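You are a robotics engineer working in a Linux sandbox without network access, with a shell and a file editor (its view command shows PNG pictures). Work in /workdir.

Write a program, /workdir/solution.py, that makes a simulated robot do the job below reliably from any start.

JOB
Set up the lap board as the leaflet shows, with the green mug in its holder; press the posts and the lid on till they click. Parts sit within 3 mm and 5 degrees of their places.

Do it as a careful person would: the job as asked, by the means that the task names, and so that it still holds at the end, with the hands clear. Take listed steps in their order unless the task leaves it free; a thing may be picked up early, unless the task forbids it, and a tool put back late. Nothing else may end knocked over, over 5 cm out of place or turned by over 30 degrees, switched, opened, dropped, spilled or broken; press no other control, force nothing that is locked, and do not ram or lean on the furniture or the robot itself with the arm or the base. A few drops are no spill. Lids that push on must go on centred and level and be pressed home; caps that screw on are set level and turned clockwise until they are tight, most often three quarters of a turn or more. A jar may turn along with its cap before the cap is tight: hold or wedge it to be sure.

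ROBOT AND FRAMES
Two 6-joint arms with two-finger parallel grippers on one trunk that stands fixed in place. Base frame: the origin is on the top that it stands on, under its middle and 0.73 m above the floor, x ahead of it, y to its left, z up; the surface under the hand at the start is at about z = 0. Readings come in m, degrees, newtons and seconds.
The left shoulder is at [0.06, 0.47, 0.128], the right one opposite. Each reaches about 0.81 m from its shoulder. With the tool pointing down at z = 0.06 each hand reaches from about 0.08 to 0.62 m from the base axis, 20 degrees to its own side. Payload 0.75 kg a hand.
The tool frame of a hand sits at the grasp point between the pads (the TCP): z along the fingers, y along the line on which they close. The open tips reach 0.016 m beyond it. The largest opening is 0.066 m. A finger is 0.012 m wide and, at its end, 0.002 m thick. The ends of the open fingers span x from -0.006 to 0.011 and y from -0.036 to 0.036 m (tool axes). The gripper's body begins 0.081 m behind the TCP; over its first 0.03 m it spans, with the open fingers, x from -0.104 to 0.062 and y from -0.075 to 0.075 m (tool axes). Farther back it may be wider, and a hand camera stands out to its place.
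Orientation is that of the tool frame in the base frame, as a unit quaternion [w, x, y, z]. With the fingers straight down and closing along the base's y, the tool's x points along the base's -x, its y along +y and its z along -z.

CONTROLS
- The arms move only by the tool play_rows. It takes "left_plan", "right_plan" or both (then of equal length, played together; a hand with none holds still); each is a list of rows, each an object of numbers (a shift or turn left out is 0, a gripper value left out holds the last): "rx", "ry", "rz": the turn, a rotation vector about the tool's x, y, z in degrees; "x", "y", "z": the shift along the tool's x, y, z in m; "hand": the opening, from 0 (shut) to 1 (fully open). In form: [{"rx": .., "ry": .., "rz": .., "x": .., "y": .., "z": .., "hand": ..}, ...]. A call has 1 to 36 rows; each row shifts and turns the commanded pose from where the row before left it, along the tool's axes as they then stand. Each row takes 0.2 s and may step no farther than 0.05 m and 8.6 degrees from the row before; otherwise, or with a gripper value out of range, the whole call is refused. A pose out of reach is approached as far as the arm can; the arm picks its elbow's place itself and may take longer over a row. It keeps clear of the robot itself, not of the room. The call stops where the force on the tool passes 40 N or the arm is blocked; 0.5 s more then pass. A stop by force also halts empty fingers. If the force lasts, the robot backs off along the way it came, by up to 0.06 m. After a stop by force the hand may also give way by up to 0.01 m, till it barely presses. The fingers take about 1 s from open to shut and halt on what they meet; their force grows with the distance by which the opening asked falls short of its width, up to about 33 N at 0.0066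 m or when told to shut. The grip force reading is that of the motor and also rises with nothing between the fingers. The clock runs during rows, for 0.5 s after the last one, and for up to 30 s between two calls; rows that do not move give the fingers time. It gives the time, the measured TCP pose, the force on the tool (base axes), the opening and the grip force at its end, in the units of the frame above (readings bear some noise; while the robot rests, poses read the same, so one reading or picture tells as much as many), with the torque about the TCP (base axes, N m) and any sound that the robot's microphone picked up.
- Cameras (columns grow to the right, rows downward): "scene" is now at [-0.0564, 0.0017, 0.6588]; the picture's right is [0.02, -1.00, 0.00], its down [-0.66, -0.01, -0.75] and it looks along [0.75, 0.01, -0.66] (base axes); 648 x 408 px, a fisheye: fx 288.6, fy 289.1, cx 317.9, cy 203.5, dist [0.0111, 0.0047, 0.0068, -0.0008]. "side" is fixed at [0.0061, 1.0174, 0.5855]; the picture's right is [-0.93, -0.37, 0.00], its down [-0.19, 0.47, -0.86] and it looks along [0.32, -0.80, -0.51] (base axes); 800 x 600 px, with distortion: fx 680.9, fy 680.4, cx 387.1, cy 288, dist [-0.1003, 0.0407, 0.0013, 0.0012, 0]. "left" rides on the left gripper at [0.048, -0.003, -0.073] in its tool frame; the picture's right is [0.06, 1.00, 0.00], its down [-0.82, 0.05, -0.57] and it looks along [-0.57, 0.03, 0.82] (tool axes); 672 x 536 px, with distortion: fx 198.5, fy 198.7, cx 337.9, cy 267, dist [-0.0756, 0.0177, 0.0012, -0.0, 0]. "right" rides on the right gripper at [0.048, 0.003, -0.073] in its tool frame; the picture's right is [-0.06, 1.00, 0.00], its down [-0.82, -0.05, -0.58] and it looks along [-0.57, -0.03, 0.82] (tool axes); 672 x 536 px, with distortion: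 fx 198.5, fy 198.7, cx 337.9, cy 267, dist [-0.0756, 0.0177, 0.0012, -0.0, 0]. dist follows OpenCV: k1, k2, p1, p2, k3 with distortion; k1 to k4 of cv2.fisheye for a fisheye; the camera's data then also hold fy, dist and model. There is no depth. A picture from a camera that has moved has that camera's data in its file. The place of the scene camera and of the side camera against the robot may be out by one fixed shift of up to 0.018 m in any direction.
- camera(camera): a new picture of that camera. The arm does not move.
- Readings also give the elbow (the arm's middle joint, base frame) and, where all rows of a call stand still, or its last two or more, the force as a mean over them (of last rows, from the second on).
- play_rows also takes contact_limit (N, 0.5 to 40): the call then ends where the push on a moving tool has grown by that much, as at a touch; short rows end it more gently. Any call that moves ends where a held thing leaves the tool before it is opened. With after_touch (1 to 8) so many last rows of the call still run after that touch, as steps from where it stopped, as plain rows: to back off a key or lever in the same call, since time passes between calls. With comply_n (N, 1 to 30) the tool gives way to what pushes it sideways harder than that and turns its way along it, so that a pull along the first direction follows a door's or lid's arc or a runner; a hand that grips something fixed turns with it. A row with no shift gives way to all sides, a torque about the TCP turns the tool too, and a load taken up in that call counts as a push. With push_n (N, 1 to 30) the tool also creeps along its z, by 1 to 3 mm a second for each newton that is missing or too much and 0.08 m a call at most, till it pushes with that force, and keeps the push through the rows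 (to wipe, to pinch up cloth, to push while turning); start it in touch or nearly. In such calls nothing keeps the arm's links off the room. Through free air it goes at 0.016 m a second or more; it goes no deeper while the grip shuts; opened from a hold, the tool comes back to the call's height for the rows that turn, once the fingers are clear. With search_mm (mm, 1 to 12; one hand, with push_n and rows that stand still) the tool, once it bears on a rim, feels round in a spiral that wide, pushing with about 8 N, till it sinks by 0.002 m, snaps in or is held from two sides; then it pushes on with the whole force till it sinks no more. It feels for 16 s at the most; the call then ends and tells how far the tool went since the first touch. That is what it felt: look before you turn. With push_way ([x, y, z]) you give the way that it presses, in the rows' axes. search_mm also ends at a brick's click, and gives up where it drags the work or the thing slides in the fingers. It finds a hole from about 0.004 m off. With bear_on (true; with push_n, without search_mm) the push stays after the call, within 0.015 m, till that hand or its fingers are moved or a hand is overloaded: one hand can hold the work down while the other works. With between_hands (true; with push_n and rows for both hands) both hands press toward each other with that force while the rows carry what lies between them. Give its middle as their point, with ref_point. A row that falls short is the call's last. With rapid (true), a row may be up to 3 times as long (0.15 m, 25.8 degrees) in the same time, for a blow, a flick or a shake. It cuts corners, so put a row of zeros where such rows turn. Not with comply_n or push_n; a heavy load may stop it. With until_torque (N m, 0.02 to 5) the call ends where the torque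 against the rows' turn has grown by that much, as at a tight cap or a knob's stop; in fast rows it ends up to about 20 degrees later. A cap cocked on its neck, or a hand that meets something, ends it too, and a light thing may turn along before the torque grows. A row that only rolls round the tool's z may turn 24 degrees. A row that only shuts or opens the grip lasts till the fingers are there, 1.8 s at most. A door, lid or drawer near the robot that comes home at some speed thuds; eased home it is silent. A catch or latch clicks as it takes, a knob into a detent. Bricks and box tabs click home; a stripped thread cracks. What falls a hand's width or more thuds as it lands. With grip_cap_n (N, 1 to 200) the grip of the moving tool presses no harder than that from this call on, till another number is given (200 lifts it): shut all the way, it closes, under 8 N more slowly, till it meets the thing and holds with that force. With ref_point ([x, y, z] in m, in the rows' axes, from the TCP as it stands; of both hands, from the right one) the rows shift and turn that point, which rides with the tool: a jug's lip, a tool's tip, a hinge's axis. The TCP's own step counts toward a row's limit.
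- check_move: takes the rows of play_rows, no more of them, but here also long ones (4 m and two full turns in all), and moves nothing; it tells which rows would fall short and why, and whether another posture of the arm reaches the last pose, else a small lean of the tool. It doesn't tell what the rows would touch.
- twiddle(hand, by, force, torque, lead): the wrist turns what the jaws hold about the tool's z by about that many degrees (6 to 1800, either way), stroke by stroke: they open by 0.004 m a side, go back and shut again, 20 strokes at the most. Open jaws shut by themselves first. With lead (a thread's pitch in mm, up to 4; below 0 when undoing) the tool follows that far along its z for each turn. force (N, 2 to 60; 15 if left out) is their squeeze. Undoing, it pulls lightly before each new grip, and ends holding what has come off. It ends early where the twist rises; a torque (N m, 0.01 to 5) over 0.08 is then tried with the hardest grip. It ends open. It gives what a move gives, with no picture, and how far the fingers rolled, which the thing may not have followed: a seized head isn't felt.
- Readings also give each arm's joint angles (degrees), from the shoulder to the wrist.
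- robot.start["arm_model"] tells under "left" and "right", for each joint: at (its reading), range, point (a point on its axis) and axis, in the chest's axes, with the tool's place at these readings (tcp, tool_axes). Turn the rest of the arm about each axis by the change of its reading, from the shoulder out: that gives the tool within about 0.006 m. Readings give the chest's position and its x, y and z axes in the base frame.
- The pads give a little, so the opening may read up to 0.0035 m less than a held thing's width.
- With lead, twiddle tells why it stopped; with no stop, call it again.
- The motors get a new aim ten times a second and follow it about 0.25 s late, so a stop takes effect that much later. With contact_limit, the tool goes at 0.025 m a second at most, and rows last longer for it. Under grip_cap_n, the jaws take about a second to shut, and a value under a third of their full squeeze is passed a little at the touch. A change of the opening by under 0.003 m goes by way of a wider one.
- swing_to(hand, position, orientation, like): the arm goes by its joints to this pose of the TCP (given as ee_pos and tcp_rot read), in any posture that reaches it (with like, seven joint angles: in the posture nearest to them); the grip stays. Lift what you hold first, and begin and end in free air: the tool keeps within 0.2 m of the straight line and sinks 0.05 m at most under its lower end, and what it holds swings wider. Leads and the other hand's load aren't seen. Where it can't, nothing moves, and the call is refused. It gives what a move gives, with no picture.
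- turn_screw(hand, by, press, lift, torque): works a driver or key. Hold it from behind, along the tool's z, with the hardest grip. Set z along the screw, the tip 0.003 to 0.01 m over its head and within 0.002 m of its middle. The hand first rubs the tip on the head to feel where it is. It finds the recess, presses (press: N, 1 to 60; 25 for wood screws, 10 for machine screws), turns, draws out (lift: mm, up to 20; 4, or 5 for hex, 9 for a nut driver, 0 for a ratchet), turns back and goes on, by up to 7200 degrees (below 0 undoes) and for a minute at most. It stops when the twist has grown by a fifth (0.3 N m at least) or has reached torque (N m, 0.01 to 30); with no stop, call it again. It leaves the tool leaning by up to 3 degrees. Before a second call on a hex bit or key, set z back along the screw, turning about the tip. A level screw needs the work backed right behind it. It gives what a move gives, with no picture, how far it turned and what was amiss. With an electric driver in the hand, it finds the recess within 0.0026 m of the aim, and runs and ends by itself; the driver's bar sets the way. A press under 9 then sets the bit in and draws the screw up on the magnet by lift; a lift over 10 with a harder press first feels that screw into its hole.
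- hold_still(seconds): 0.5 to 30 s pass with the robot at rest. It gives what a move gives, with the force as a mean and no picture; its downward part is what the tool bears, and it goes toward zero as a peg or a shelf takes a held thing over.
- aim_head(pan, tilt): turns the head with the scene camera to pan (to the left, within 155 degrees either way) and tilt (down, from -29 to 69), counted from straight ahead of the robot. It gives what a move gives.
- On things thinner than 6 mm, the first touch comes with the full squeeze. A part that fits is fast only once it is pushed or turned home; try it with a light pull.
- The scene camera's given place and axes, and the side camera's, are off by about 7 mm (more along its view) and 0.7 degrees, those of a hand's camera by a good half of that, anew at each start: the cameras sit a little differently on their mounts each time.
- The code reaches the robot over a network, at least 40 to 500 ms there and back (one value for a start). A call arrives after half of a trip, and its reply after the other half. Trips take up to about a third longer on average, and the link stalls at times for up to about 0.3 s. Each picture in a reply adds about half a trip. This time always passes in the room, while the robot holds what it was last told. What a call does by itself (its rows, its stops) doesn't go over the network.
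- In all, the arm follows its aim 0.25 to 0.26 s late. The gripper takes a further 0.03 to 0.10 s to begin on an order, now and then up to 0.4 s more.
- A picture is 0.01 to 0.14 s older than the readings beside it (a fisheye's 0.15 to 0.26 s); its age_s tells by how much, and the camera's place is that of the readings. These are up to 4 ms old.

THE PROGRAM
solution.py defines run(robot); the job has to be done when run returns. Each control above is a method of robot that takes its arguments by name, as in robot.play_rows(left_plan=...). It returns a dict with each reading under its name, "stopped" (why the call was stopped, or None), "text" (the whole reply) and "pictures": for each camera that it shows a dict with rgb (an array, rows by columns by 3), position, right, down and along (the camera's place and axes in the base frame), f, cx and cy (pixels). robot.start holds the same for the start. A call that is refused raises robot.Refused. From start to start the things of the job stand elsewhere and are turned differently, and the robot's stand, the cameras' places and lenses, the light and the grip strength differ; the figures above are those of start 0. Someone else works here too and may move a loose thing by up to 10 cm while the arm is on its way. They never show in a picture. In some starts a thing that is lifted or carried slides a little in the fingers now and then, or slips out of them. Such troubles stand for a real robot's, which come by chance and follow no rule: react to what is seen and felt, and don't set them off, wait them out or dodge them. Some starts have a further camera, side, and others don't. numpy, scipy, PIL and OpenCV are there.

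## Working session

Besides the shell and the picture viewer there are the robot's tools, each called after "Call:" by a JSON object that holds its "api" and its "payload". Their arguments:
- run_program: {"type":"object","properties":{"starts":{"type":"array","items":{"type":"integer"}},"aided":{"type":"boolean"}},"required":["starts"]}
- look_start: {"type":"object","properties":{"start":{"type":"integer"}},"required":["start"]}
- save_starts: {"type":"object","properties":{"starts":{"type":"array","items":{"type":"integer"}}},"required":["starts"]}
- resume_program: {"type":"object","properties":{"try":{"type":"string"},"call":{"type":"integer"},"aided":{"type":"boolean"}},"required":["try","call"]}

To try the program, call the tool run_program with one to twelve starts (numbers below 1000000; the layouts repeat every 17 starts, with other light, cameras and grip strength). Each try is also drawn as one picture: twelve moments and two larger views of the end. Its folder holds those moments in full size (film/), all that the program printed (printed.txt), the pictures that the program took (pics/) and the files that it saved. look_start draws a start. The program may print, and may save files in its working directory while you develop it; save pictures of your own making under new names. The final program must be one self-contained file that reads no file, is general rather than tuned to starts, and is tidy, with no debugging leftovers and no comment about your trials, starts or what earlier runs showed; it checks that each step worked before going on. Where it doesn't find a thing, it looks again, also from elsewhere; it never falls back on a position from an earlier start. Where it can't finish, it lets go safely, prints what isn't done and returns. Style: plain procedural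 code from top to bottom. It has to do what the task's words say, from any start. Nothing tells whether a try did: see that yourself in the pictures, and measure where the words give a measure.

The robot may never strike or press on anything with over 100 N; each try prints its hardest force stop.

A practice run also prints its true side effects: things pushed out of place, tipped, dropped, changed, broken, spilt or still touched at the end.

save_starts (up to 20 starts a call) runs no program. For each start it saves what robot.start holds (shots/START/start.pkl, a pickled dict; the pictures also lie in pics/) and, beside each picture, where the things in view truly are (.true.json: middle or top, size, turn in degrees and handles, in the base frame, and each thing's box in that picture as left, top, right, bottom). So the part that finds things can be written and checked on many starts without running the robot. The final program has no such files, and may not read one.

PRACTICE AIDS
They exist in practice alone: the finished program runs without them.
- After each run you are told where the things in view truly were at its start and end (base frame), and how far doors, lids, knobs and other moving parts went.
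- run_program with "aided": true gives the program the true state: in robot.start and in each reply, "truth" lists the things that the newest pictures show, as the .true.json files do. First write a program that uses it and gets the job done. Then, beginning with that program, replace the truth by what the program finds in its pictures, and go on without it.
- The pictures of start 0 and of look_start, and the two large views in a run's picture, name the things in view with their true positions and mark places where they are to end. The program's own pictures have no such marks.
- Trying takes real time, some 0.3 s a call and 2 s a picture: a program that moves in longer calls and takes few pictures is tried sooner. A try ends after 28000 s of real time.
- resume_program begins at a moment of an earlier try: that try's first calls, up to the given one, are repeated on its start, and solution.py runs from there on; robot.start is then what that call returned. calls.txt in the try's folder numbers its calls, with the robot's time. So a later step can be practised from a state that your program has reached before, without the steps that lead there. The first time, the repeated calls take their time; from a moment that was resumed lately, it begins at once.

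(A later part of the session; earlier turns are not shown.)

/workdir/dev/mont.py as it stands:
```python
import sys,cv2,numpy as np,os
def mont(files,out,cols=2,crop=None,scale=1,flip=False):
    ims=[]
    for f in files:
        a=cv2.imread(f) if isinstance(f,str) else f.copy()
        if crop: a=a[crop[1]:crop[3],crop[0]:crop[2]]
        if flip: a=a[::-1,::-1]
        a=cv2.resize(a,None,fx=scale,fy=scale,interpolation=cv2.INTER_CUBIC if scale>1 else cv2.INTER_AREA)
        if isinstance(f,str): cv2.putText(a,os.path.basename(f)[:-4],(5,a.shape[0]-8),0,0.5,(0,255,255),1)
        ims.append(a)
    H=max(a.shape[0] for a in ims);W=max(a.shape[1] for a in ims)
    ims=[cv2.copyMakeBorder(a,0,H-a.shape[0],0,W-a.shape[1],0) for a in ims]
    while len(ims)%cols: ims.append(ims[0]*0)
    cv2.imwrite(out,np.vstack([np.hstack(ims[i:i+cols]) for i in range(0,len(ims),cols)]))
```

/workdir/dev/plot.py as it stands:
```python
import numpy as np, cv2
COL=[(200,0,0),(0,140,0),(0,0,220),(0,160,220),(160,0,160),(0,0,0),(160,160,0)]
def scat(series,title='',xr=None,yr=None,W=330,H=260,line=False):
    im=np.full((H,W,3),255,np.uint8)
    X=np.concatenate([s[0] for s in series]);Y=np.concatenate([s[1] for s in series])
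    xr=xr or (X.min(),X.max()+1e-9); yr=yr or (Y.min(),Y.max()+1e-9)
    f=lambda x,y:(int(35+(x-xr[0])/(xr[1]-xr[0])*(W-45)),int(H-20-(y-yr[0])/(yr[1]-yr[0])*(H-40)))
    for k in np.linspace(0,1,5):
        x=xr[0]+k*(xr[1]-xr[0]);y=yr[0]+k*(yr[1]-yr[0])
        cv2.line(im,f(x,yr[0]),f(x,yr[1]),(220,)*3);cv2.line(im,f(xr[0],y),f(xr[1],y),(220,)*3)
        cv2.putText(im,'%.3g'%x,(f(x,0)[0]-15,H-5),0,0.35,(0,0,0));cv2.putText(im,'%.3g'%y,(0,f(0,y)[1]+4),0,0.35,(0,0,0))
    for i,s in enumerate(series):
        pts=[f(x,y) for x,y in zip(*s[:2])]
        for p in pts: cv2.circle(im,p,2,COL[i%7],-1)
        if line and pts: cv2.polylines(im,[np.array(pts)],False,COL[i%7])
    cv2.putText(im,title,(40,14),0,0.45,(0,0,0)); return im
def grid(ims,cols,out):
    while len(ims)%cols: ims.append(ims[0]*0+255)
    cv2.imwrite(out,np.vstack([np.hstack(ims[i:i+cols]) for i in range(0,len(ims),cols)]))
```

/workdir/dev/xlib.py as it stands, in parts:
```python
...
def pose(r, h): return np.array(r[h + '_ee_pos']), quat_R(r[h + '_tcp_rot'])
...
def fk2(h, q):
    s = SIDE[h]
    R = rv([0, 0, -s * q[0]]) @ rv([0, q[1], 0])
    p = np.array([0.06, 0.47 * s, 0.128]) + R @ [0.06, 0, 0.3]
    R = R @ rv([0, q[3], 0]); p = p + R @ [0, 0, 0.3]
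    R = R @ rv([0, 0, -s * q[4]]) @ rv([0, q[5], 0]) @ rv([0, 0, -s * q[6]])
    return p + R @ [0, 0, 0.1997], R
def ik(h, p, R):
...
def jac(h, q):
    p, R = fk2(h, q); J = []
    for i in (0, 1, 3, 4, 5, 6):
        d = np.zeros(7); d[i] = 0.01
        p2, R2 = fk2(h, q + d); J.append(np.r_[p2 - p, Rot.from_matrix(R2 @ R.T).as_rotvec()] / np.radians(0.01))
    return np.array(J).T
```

```bash
cd /workdir; cat > tmp/t6.py <<'EOF'
import sys; sys.path.insert(0,'dev')
from xlib import *
from plot import *
np.set_printoptions(suppress=True,linewidth=200,precision=2)
ims=[]
I=[0,1,3,4,5,6]
for st in (17,34):
    L=pickle.load(open(f'runs/006_start{st}/log.pkl','rb')); h='right'
    D={}
    for tag,r,c in L:
        q=ik(h,*pose(r,h));qc=ik(h,*c[h])
        F=r.get(h+'_mean force',r[h+'_ft_force'])
        D.setdefault(tag.split()[0],[]).append((q[I],qc[I],jac(h,q).T@np.r_[r[h+'_ft_force'],r[h+'_torque']],np.r_[F,pose(r,h)[0]*1000],np.array(r[h+'_joint angles'])[I]))
    D={k:np.array(v) for k,v in D.items()}
    P=D['press']
    if st==17:
        for a in P: print(a[1]-a[0],a[2],a[3])
        for a in D['still']: print(a[1]-a[0],a[2],a[3],a[4])
    for j in range(5):
        ims.append(scat([((P[s,1]-P[s,0])[:,j],-P[s,2,j]) for s in (slice(0,20),slice(20,40))],'j%d'%j))
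    for j in range(5):
        R=D['ramp%d'%I[j]]
        ims.append(scat([(R[s,1,j]-R[s,1,j][-1],R[s,0,j]-R[s,1,j][-1]) for s in (slice(0,19),slice(19,38))],'ramp j%d'%j,line=True))
grid(ims,5,'tmp/a.png')
EOF
python tmp/t6.py
```

```text
[ 0.14 -0.08  0.03 -0.02 -0.62 -0.35] [ 0.47 -6.5  -3.09  0.2   0.45  0.03] [ -0.34  -0.9   11.57 287.3   31.5   33.4 ]
[ 0.16  0.66  0.11 -0.06 -0.32 -0.34] [-0.08 -8.63 -4.19 -0.    0.48  0.06] [ -0.29  -1.49  15.3  287.3   31.5   33.3 ]
[ 0.16  1.26  0.49 -0.06 -0.32 -0.24] [ -0.01 -10.02  -4.17   0.06   1.12   0.05] [ -1.82  -3.84  18.37 287.3   31.5   33.3 ]
[ 0.09  1.74  1.07  0.14 -0.54 -0.28] [ -0.66 -11.66  -5.18  -0.24   0.97   0.08] [ -1.02  -2.09  22.86 287.3   31.5   33.3 ]
[ 0.1   2.48  1.16  0.1  -0.24 -0.27] [  0.3  -16.44  -8.64   0.17   0.2    0.07] [  0.15   0.38  29.52 287.3   31.5   33.2 ]
[ 0.1   3.08  1.53  0.1  -0.24 -0.27] [ -0.02 -17.4   -8.45   0.06   0.79   0.08] [ -1.6   -2.92  31.78 287.3   31.5   33.2 ]
[-2.43  2.44  1.09 -1.49 -0.67 -0.28] [  3.97 -14.59  -6.8    1.49   0.96   0.02] [ -8.67  -1.5   26.88 287.    31.5   33.2 ]
[-4.62  2.26  1.22 -1.89 -0.83 -0.06] [  5.02 -14.18  -6.64   1.68   0.93   0.02] [-12.31  -1.41  26.63 294.1   30.1   33.2 ]
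[ 0.59  2.16  1.71  1.04 -0.11 -0.02] [ -1.13 -14.21  -7.35  -0.56   0.15  -0.04] [  1.27  -2.31  26.22 295.5   30.4   33.  ]
[ 3.24  1.88  2.37  2.28 -0.29  0.02] [ -5.16 -13.25  -6.7   -2.02   0.26  -0.06] [  8.07  -5.65  23.66 295.8   30.4   33.  ]
[ 5.22  1.93  2.38  2.14 -0.38 -0.12] [ -6.08 -14.99  -8.37  -2.06  -0.41  -0.03] [ 11.5   -4.37  27.64 285.2   33.4   33.3 ]
[ 0.99  2.05  1.65  0.21 -1.56 -0.12] [ -1.11 -16.73  -7.47  -0.24   1.57   0.03] [ -0.91  -6.42  32.   283.6   34.    33.1 ]
[ 1.88  2.24  1.03  1.56 -1.94 -0.13] [ -3.29 -16.34  -6.31  -1.2    2.51  -0.01] [  1.05 -11.78  32.24 283.6   34.    33.1 ]
[-0.25  2.38  1.33 -0.26 -0.22 -0.19] [  1.14 -14.38  -6.7    0.49   0.91   0.02] [ -2.31  -3.12  28.44 283.4   34.    33.1 ]
[-1.4   2.32  1.73 -0.97  0.4  -0.14] [  2.15 -14.36  -8.24   0.88  -0.64   0.05] [ -3.53   3.53  25.11 283.2   34.1   33.1 ]
[-2.48  2.35  1.94 -1.33  0.6  -0.08] [  3.54 -13.37  -7.92   1.32  -0.86  -0.03] [ -4.78   6.57  24.22 283.9   31.5   33.2 ]
[-0.3   1.68  1.14  0.4  -0.99 -0.05] [  0.02 -13.11  -6.03  -0.1    1.03  -0.05] [ -1.77  -4.52  25.89 284.2   31.4   33.1 ]
[-0.28  0.97  0.99  0.34 -1.2  -0.02] [ -0.03 -10.17  -3.95  -0.12   1.49  -0.06] [ -2.75  -6.49  20.13 284.2   31.5   33.2 ]
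[-0.16  0.36  0.63 -0.05 -0.95  0.01] [ 0.03 -8.56 -3.79  0.01  0.85  0.02] [ -2.51  -5.82  15.59 284.4   32.4   33.1 ]
[-0.19 -0.06 -0.05  0.04 -0.46 -0.03] [ 0.03 -6.05 -3.04  0.05  0.25  0.01] [ -1.35  -2.97  10.19 284.7   32.9   33.2 ]
[ 0.32  0.36 -0.12 -0.07 -0.15  0.08] [-0.64 -5.15 -2.33 -0.1  -0.18  0.02] [ -1.24  -3.9    8.98 299.9  102.3   36.9 ]
[ 0.3   1.03  0.32  0.04  0.76 -0.01] [ 0.33 -7.99 -5.4   0.12 -1.62  0.07] [  1.1    1.91  12.42 300.   102.5   36.8 ]
[0.29 1.59 1.04 0.06 1.23 0.07] [ -0.35 -10.28  -6.67  -0.13  -2.01  -0.04] [  1.73   2.63  16.59 300.   102.6   36.7 ]
[ 0.23  2.3   1.44  0.33  2.1  -0.09] [ -0.56 -13.34  -9.78  -0.2   -3.38  -0.04] [  3.85   7.36  19.87 299.9  102.6   36.7 ]
[ 0.22  2.96  1.98  0.41  2.65 -0.21] [ -0.19 -16.55 -12.51  -0.16  -4.38  -0.08] [  4.16   8.89  24.08 299.8  102.2   36.6 ]
[ 0.22  3.57  2.73  0.36  2.79 -0.08] [ -0.36 -18.16 -13.08  -0.11  -4.49  -0.01] [  3.42   7.09  28.17 299.5  101.6   36.7 ]
[-2.15  2.92  2.13 -1.2   1.67 -0.11] [  4.06 -16.05 -10.51   0.99  -3.2    0.13] [ -4.12   5.5   24.44 299.3  101.4   36.8 ]
[-4.69  2.93  1.93 -1.68  1.41 -0.19] [  6.27 -15.92  -9.5    1.4   -2.44   0.12] [-10.1    3.69  26.86 299.7  100.9   36.6 ]
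[ 0.37  2.92  2.24  0.22  1.91 -0.02] [ -0.68 -15.53 -10.38  -0.25  -3.25  -0.07] [  2.61   3.92  25.16 300.5  100.8   36.6 ]
[2.95 2.86 2.5  0.86 2.   0.27] [ -4.49 -16.62 -10.84  -1.03  -3.24  -0.07] [  8.11   0.39  26.1  300.8  100.8   36.6 ]
[5.24 2.92 2.58 2.13 2.09 0.23] [ -6.9  -18.41 -12.57  -1.65  -4.    -0.21] [ 12.25   0.1   29.5  299.2  100.8   36.6 ]
[ 1.24  2.91  1.99  0.47  1.07 -0.09] [ -1.77 -18.83 -11.18  -0.41  -2.63  -0.07] [  2.62  -0.54  29.34 298.5  101.1   36.6 ]
[ 2.23  2.81  1.86  1.09  0.27 -0.21] [ -3.69 -18.76  -9.47  -0.82  -1.39  -0.01] [  2.64  -9.09  32.31 298.6  101.2   36.5 ]
[ 0.17  3.04  2.    0.19  2.08 -0.09] [  0.25 -17.59 -12.47   0.05  -4.    -0.01] [  2.81   6.05  28.43 298.3  101.2   36.6 ]
[-0.8   3.09  2.21 -0.5   2.75 -0.02] [  1.09 -18.02 -13.08   0.27  -4.51   0.03] [  1.05   9.47  26.87 298.2  101.1   36.6 ]
[-1.88  3.15  2.48 -0.63  3.19  0.15] [  1.97 -18.53 -13.99   0.42  -5.03   0.08] [  0.18  11.06  28.8  298.   100.6   36.6 ]
[0.21 2.38 1.59 0.22 0.9  0.03] [ -0.92 -14.85  -8.49  -0.3   -1.92  -0.06] [  0.09  -2.46  24.83 298.4  100.2   36.5 ]
[ 0.18  1.77  0.98  0.38  0.31 -0.2 ] [ -0.85 -12.18  -6.85  -0.22  -1.41  -0.05] [ -0.85  -3.03  21.04 298.4  100.2   36.6 ]
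[ 0.16  1.13  0.32  0.36  0.1  -0.14] [-0.06 -9.42 -4.41 -0.05 -0.43 -0.05] [ -1.14  -4.5   16.56 298.6  101.1   36.8 ]
[ 0.16  0.35 -0.28  0.43  0.41 -0.33] [-0.48 -5.91 -3.13 -0.14 -0.55 -0.03] [ -0.69  -2.49   8.97 299.6  103.4   36.7 ]
[-0.18 -1.62 -1.8   0.1   0.63 -0.02] [ 0.27  0.98  0.35  0.16 -0.2  -0.  ] [  0.24   1.18  -1.64 283.3   29.2   69.1 ] [65.9 46.2 48.5 -0.1 88.2  0. ]
[-0.16 -1.55 -1.86  0.07  0.77 -0.  ] [ 0.02  0.64  0.01  0.03 -0.37  0.02] [  0.71   1.21  -1.38 283.5   29.5   69.5 ] [65.9 46.2 48.4 -0.1 88.2  0. ]
[-0.15 -1.57 -1.75  0.07  0.68  0.02] [ 0.07  0.46  0.05  0.01 -0.22  0.03] [  0.25   0.08  -1.64 283.7   29.5   69.9 ] [65.9 46.1 48.4 -0.1 88.2  0. ]
[-0.14 -1.64 -1.53  0.07  0.52  0.03] [-0.2   0.9   0.41 -0.03 -0.09  0.04] [  0.12   0.37  -1.42 283.9   29.7   70.4 ] [65.9 46.1 48.3 -0.1 88.2  0. ]
[-0.15 -1.56 -1.54  0.13  0.55  0.01] [ 0.16  1.03  0.46  0.08 -0.13 -0.02] [  0.21   0.49  -1.22 284.    29.8   71.1 ] [65.9 46.1 48.3 -0.1 88.2  0. ]
[-0.15 -1.58 -1.39  0.13  0.43  0.01] [-0.02  0.52 -0.02  0.03 -0.31  0.03] [  0.37   0.81  -1.44 284.1   29.9   71.6 ] [65.9 46.  48.3 -0.1 88.2 -0.1]
[-0.16 -1.43 -1.57  0.09  0.62 -0.  ] [-0.1   0.57  0.29 -0.03 -0.04 -0.02] [  0.2    0.78  -1.16 283.9   30.1   72.1 ] [65.9 46.  48.2 -0.1 88.2 -0.1]
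[-0.18 -1.36 -1.62  0.16  0.7  -0.02] [ 0.51  0.7   0.26  0.19 -0.14  0.02] [  0.27   0.95  -1.08 284.    30.2   72.5 ] [65.9 46.  48.2 -0.1 88.2 -0.1]
[-0.16 -1.38 -1.55  0.16  0.64 -0.  ] [ 0.14  0.29 -0.11  0.1  -0.29 -0.  ] [  0.55   0.99  -0.85 284.2   30.2   72.7 ] [65.9 45.9 48.2 -0.1 88.2 -0.1]
[-0.12 -1.35 -1.53  0.06  0.66  0.04] [ 0.43  0.14 -0.13  0.16 -0.22 -0.01] [  0.42   0.77  -1.05 284.3   30.3   73.1 ] [65.9 45.9 48.2 -0.1 88.2 -0.1]
[ 0.15 -2.03 -1.28  0.26  0.29 -0.1 ] [-0.21  1.25  0.76 -0.11  0.15 -0.07] [  0.23   0.09  -1.72 296.6   97.2   63.9 ] [67.4 39.  66.8 -0.3 47.2  0.1]
[ 0.13 -1.93 -1.32  0.35  0.31 -0.16] [ 0.04  0.63  0.4   0.01  0.07 -0.01] [  0.18   0.24  -1.61 296.7   97.2   64.8 ] [67.4 39.  66.8 -0.3 47.2  0.1]
[ 0.1  -1.93 -1.3   0.43  0.41 -0.17] [-0.24  0.4   0.19 -0.04  0.01  0.03] [  0.54   0.51  -1.56 296.7   97.6   65.1 ] [67.4 38.9 66.7 -0.3 47.2  0.1]
[ 0.08 -1.84 -1.38  0.44  0.56 -0.29] [ 0.14  0.93  0.44  0.03  0.03 -0.  ] [  0.43   0.55  -1.52 296.6   97.9   65.8 ] [67.4 38.9 66.7 -0.3 47.2  0.1]
[ 0.08 -1.8  -1.33  0.44  0.47 -0.29] [ 0.19  0.45  0.07  0.02 -0.08 -0.02] [  0.15   0.7   -1.41 296.6   97.9   66.4 ] [67.4 38.9 66.7 -0.3 47.2  0.1]
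[ 0.07 -1.81 -1.21  0.44  0.37 -0.3 ] [-0.47  1.06  0.38 -0.18 -0.07 -0.05] [  0.49   0.93  -1.36 296.6   98.1   66.9 ] [67.4 38.8 66.6 -0.3 47.2  0.1]
[ 0.14 -1.75 -1.2   0.12  0.15 -0.14] [-0.17  0.76  0.67 -0.02  0.25  0.  ] [  0.31   0.61  -1.02 296.3   97.6   67.3 ] [67.5 38.8 66.6 -0.2 47.4  0.1]
[ 0.08 -1.76 -1.06  0.16  0.02 -0.22] [ 0.18  1.12  0.87 -0.    0.28 -0.02] [ -0.69  -1.13  -1.3  295.9   98.    67.9 ] [67.5 38.8 66.5 -0.1 47.5  0.1]
[ 0.12 -1.74 -1.01  0.01  0.02 -0.1 ] [-0.04  0.45  0.45 -0.03  0.18  0.  ] [ -0.38  -0.92  -1.29 296.    98.2   68.4 ] [67.5 38.8 66.5 -0.1 47.5  0.1]
[ 0.13 -1.77 -0.93 -0.   -0.04 -0.08] [ 0.08  0.71  0.39  0.    0.05 -0.03] [ -0.16  -0.48  -1.06 296.2   98.3   68.6 ] [67.5 38.7 66.4 -0.1 47.5  0.1]
```

View /workdir/tmp/a.png

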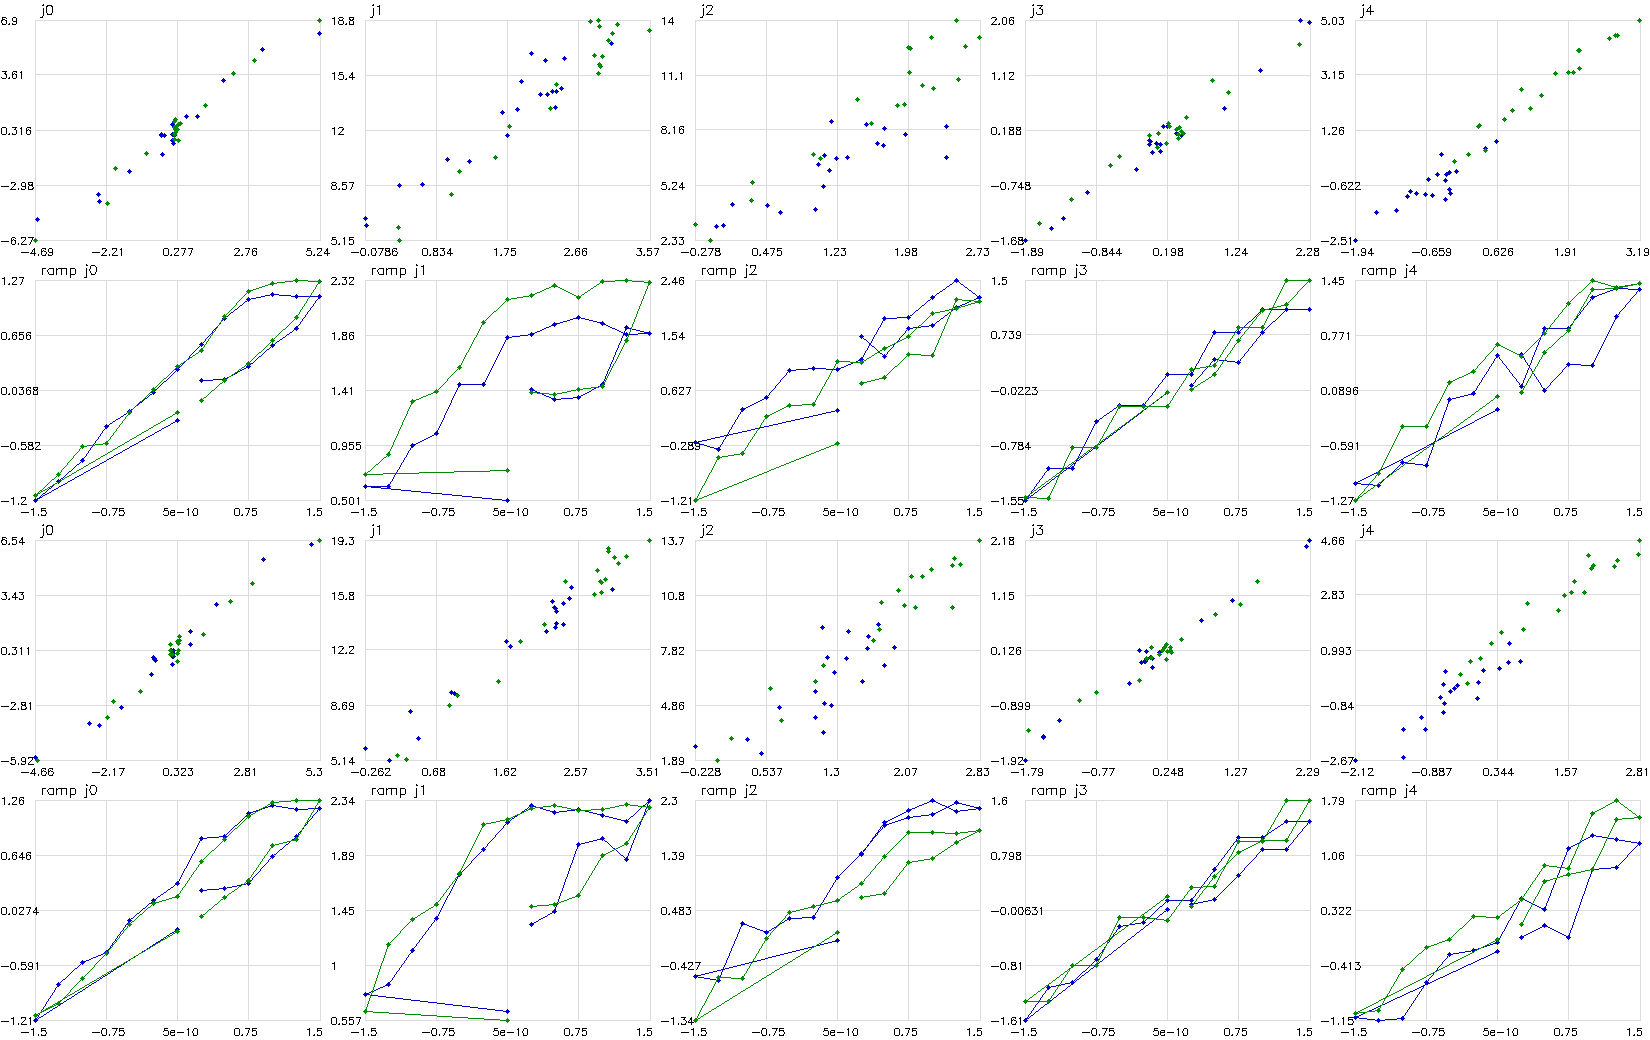

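```bash
cd /workdir; cat > tmp/t7.py <<'EOF'
import sys; sys.path.insert(0,'dev')
from xlib import *
from plot import *
np.set_printoptions(suppress=True,linewidth=200,precision=2)
I=[0,1,3,4,5,6]
ims=[]
for st in (17,34):
    L=pickle.load(open(f'runs/006_start{st}/log.pkl','rb')); h='right'
    rows=[]
    for tag,r,c in L:
        q=np.array(r[h+'_joint angles']);qc=ik(h,*c[h]);J=jac(h,q)
        F=r.get(h+'_mean force',r[h+'_ft_force'])
        p,R=fk2(h,q);p2,R2=pose(r,h)
        rows.append((q[I],qc[I],-J.T@np.r_[F,r[h+'_torque']],np.r_[(p2-p)*1000,np.degrees(Rot.from_matrix(R2@R.T).as_rotvec())]))
    A=np.array(rows); print('fk diff',A[:,3].mean(0),A[:,3].std(0))
    half=np.arange(len(A))>=len(A)//2
    E=[]
    for j in range(6):
        X=np.c_[A[:,2,j],half,~half]; y=A[:,1,j]-A[:,0,j]
        k=np.linalg.lstsq(np.c_[y,half,~half],A[:,2,j],rcond=None)[0]; e=(A[:,2,j]-np.c_[y,half,~half]@k)/k[0]; E.append(e)
        print(j,'K',k[0]*57.3,'sag',k[1:]/k[0],'res',e.std())
    E=np.array(E).T; E[:,5]=0
    print(np.corrcoef(E[:,:5].T))
    C=np.array([jac(h,np.insert(a[0],2,0))@np.radians(e) for a,e in zip(A,E)])*([1000]*3+[57.3]*3)
    print(C.std(0))
    for j in (1,2,4): ims.append(scat([(np.arange(len(E)),E[:,j])],'j%d'%j,W=1500,H=170,line=True))
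grid(ims,1,'tmp/a.png')
EOF
python tmp/t7.py
```

```text
fk diff [-0.08 -0.22  0.33  0.05 -0.01 -0.04] [0.34 0.21 0.36 0.06 0.05 0.06]
0 K 78.69002048311337 sag [-0.04 -0.04] res 0.1841130192540714
1 K 223.7279751584902 sag [1.37 1.21] res 0.3959773131220309
2 K 183.37889946290508 sag [0.54 0.59] res 0.45868607534871264
3 K 45.62147006450569 sag [-0.03 -0.03] res 0.15472796107664585
4 K 76.05615440931928 sag [ 0.23 -0.05] res 0.3772412378299883
5 K 4.915813287655967 sag [0.11 0.  ] res 0.3853151554358371
[[ 1.    0.07  0.07 -0.    0.  ]
 [ 0.07  1.    0.21 -0.06  0.51]
 [ 0.07  0.21  1.   -0.24 -0.1 ]
 [-0.   -0.06 -0.24  1.    0.16]
 [ 0.    0.51 -0.1   0.16  1.  ]]
[2.03 2.35 5.44 0.78 0.35 0.19]
fk diff [-0.12 -0.19  0.35  0.05 -0.01 -0.03] [0.29 0.2  0.35 0.06 0.06 0.06]
0 K 76.99383283180879 sag [-0.03  0.01] res 0.17231621137512754
1 K 219.5036856199819 sag [1.41 1.28] res 0.40514038055288965
2 K 179.65873063345254 sag [0.49 0.6 ] res 0.45873615327843736
3 K 47.326010209993015 sag [-0.02 -0.04] res 0.1436301448950222
4 K 78.65246081976599 sag [0.25 0.  ] res 0.35944869429160353
5 K 4.50264616809617 sag [0.06 0.02] res 0.43416430630268343
[[ 1.    0.15  0.13  0.04  0.02]
 [ 0.15  1.    0.17 -0.09  0.64]
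 [ 0.13  0.17  1.   -0.08 -0.08]
 [ 0.04 -0.09 -0.08  1.   -0.07]
 [ 0.02  0.64 -0.08 -0.07  1.  ]]
[2.01 2.28 5.43 0.79 0.35 0.17]
```

View /workdir/tmp/a.png

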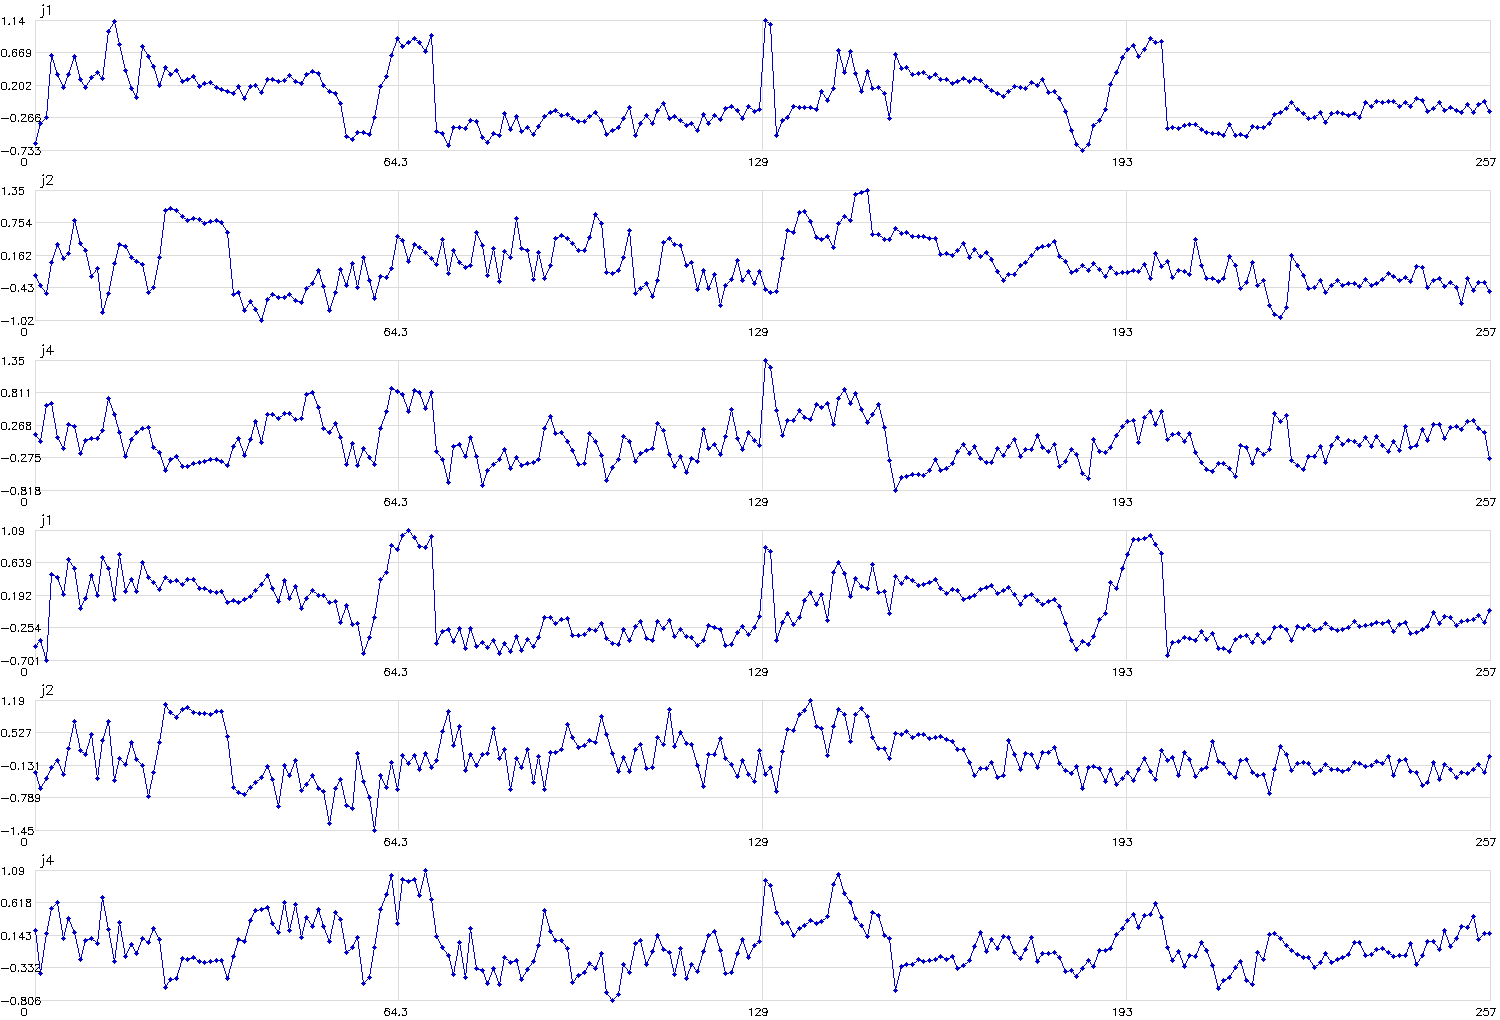

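```bash
cd /workdir; python - <<'EOF'
import sys; sys.path.insert(0,'dev')
import pickle,numpy as np
from mont import mont
L=pickle.load(open('runs/006_start0/log.pkl','rb'))
P=[(t,list(r['pictures'].values())[0]) for i,(t,r,c) in enumerate(L) if r.get('pictures') and len(r['pictures'])==1]
print([t for t,p in P])
mont([np.ascontiguousarray(p['rgb'][...,::-1]) for t,p in P if t!='gripper'][:18],'tmp/a.png',4,crop=(100,0,572,340))
mont([np.ascontiguousarray(p['rgb'][...,::-1]) for t,p in P if t=='gripper'],'tmp/b.png',2,crop=(0,0,640,520))
EOF
```

```text
['mug', 'mug', 'mug', 'mug', 'spoon', 'spoon', 'spoon', 'spoon', 'lid', 'lid', 'straw', 'straw', 'straw', 'straw', 'pad', 'pad', 'pad', 'pad', 'pad', 'gripper', 'gripper', 'gripper', 'gripper']
```

View /workdir/tmp/a.png

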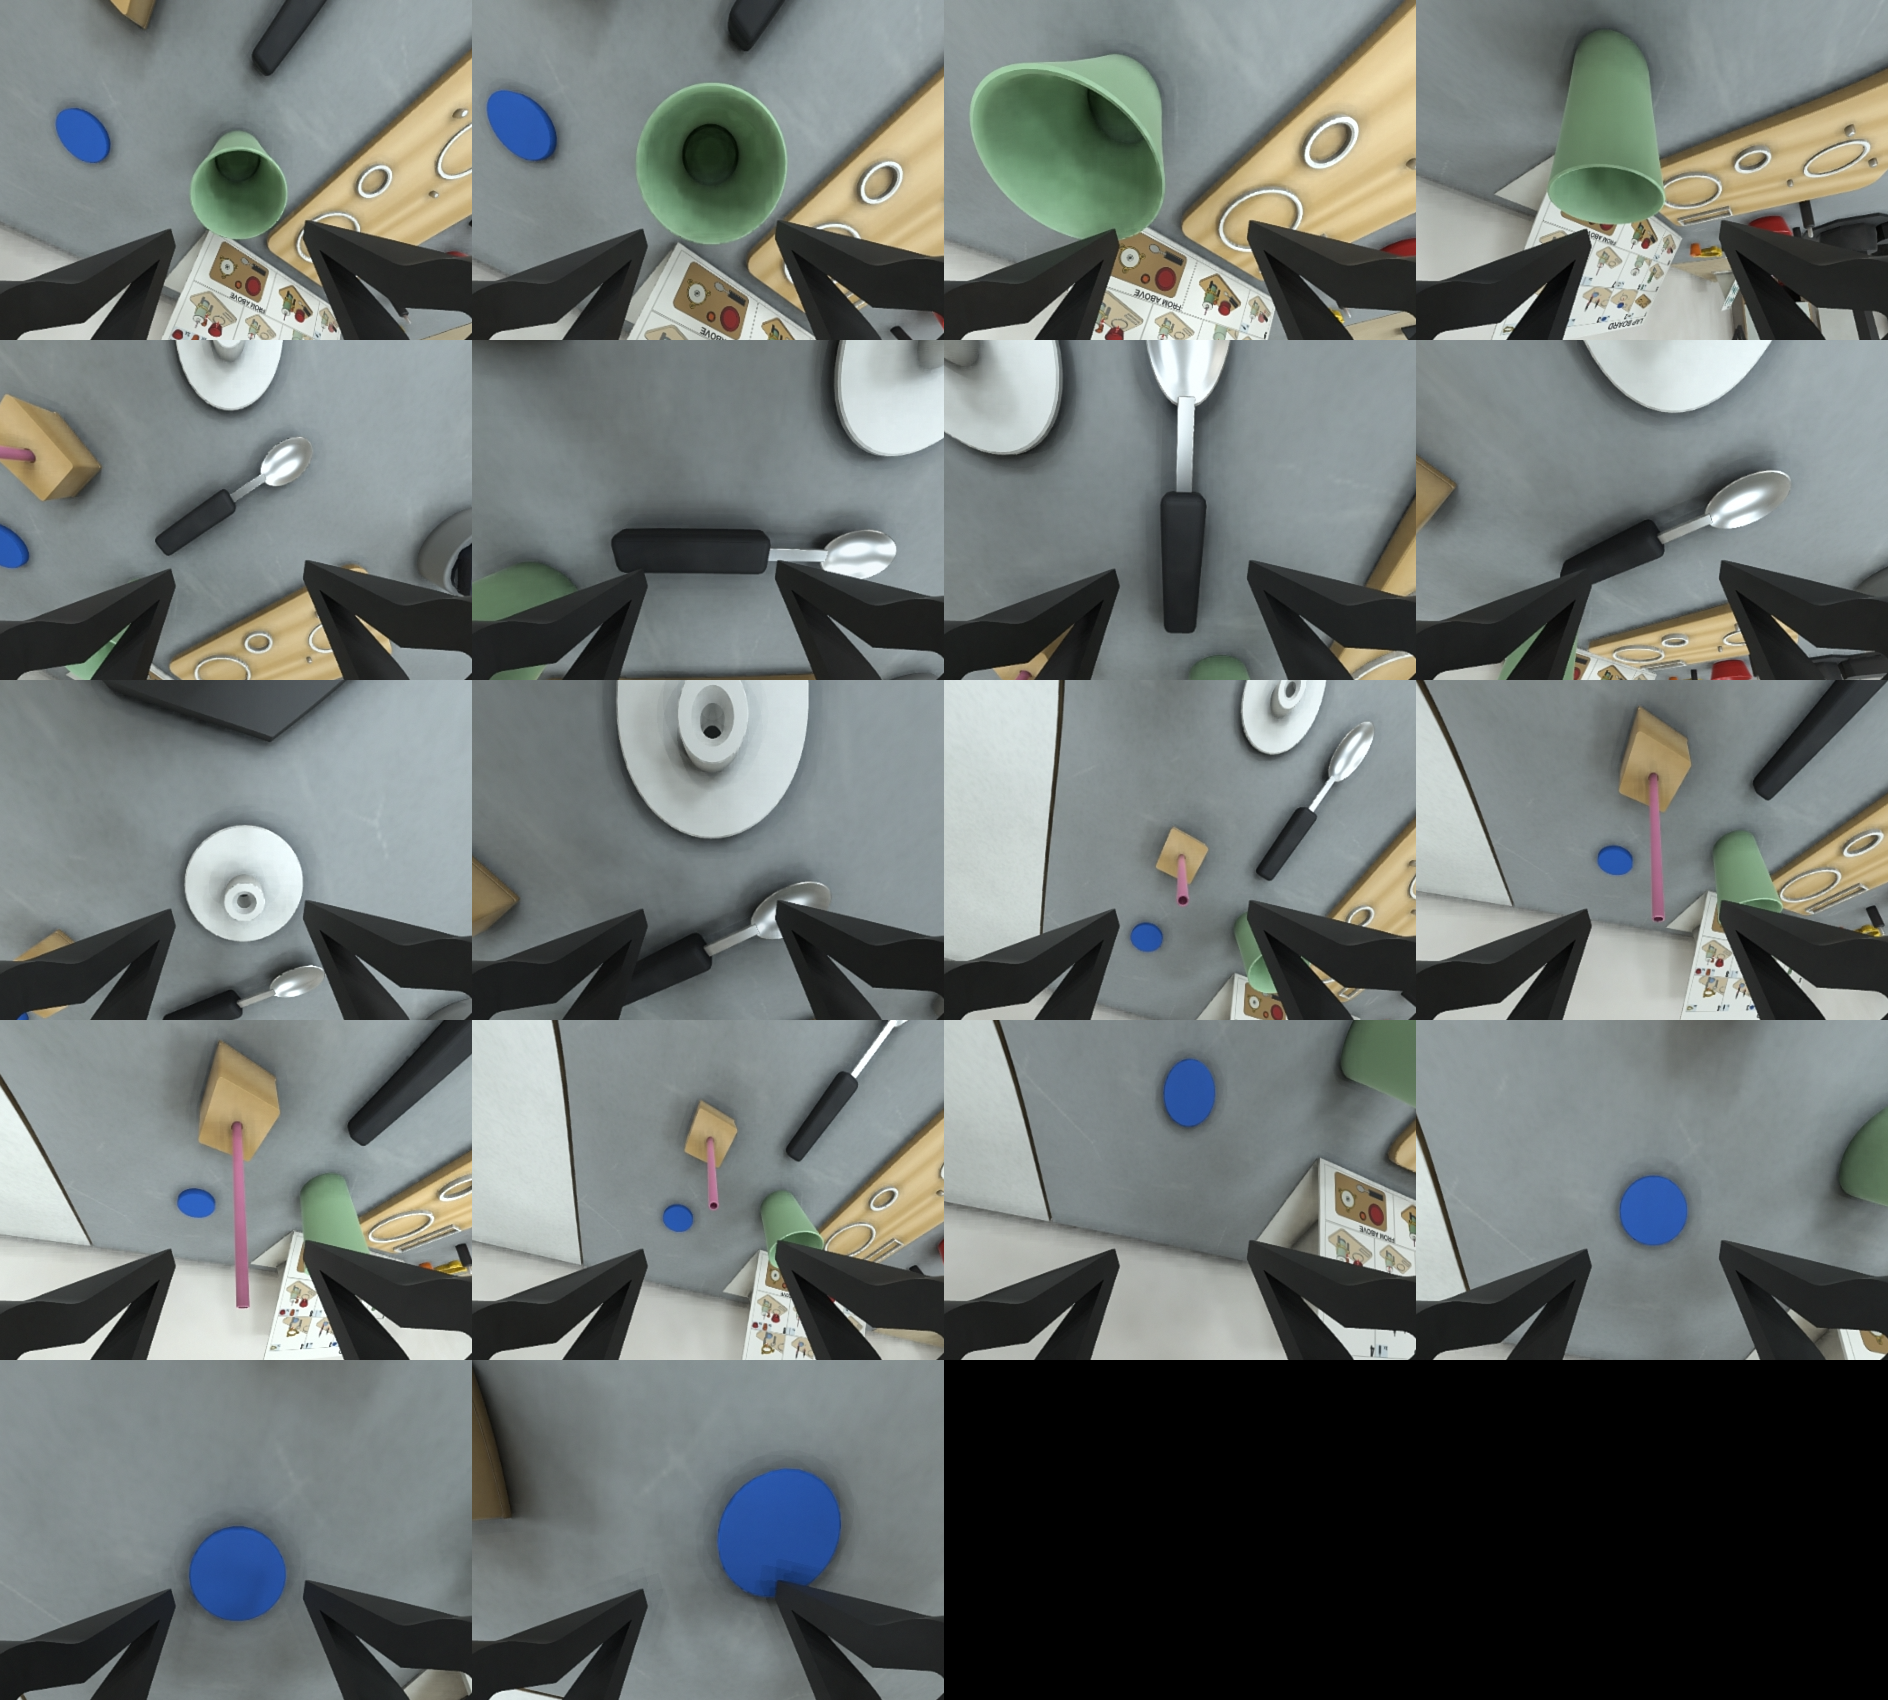

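View /workdir/tmp/b.png

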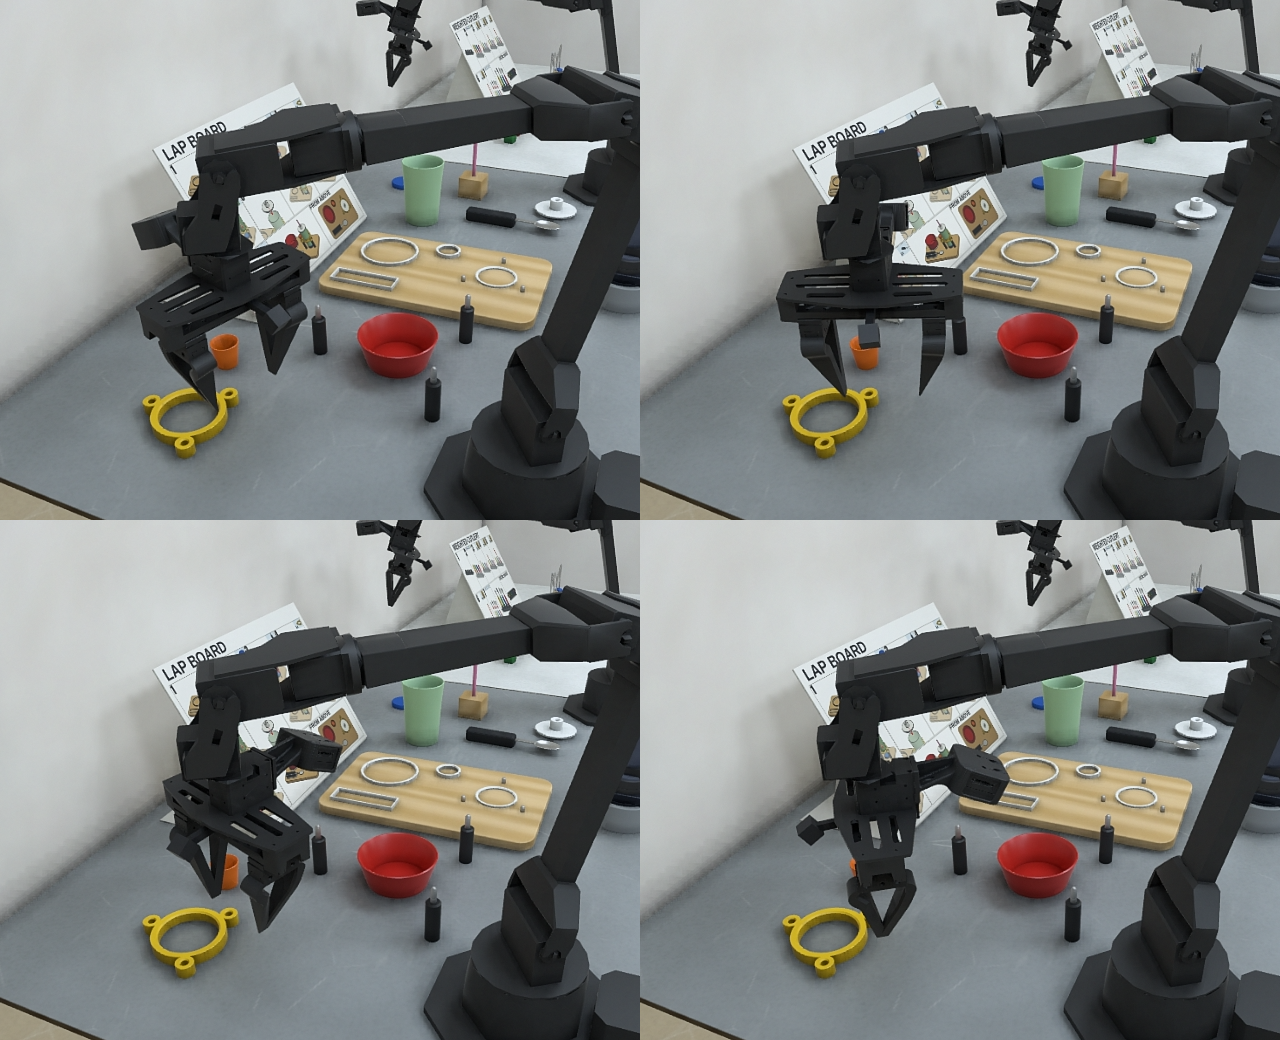

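```bash
cd /workdir; python - <<'EOF'
import sys; sys.path.insert(0,'dev')
import pickle,numpy as np
from mont import mont
L=pickle.load(open('runs/004_start4/log.pkl','rb'))
P=[(t,list(r['pictures'].values())[0]) for i,(t,r,c) in enumerate(L) if r.get('pictures') and len(r['pictures'])==1]
Q=[(t,p) for t,p in P if t in('pill cup','scoop bowl','holder post','holder ring')]
mont([np.ascontiguousarray(Q[i][1]['rgb'][...,::-1]) for i in (1,2,5,6,9,10,13,14)],'tmp/a.png',4,crop=(200,30,470,300),scale=1.7)
EOF
```

```text
(no output)
```

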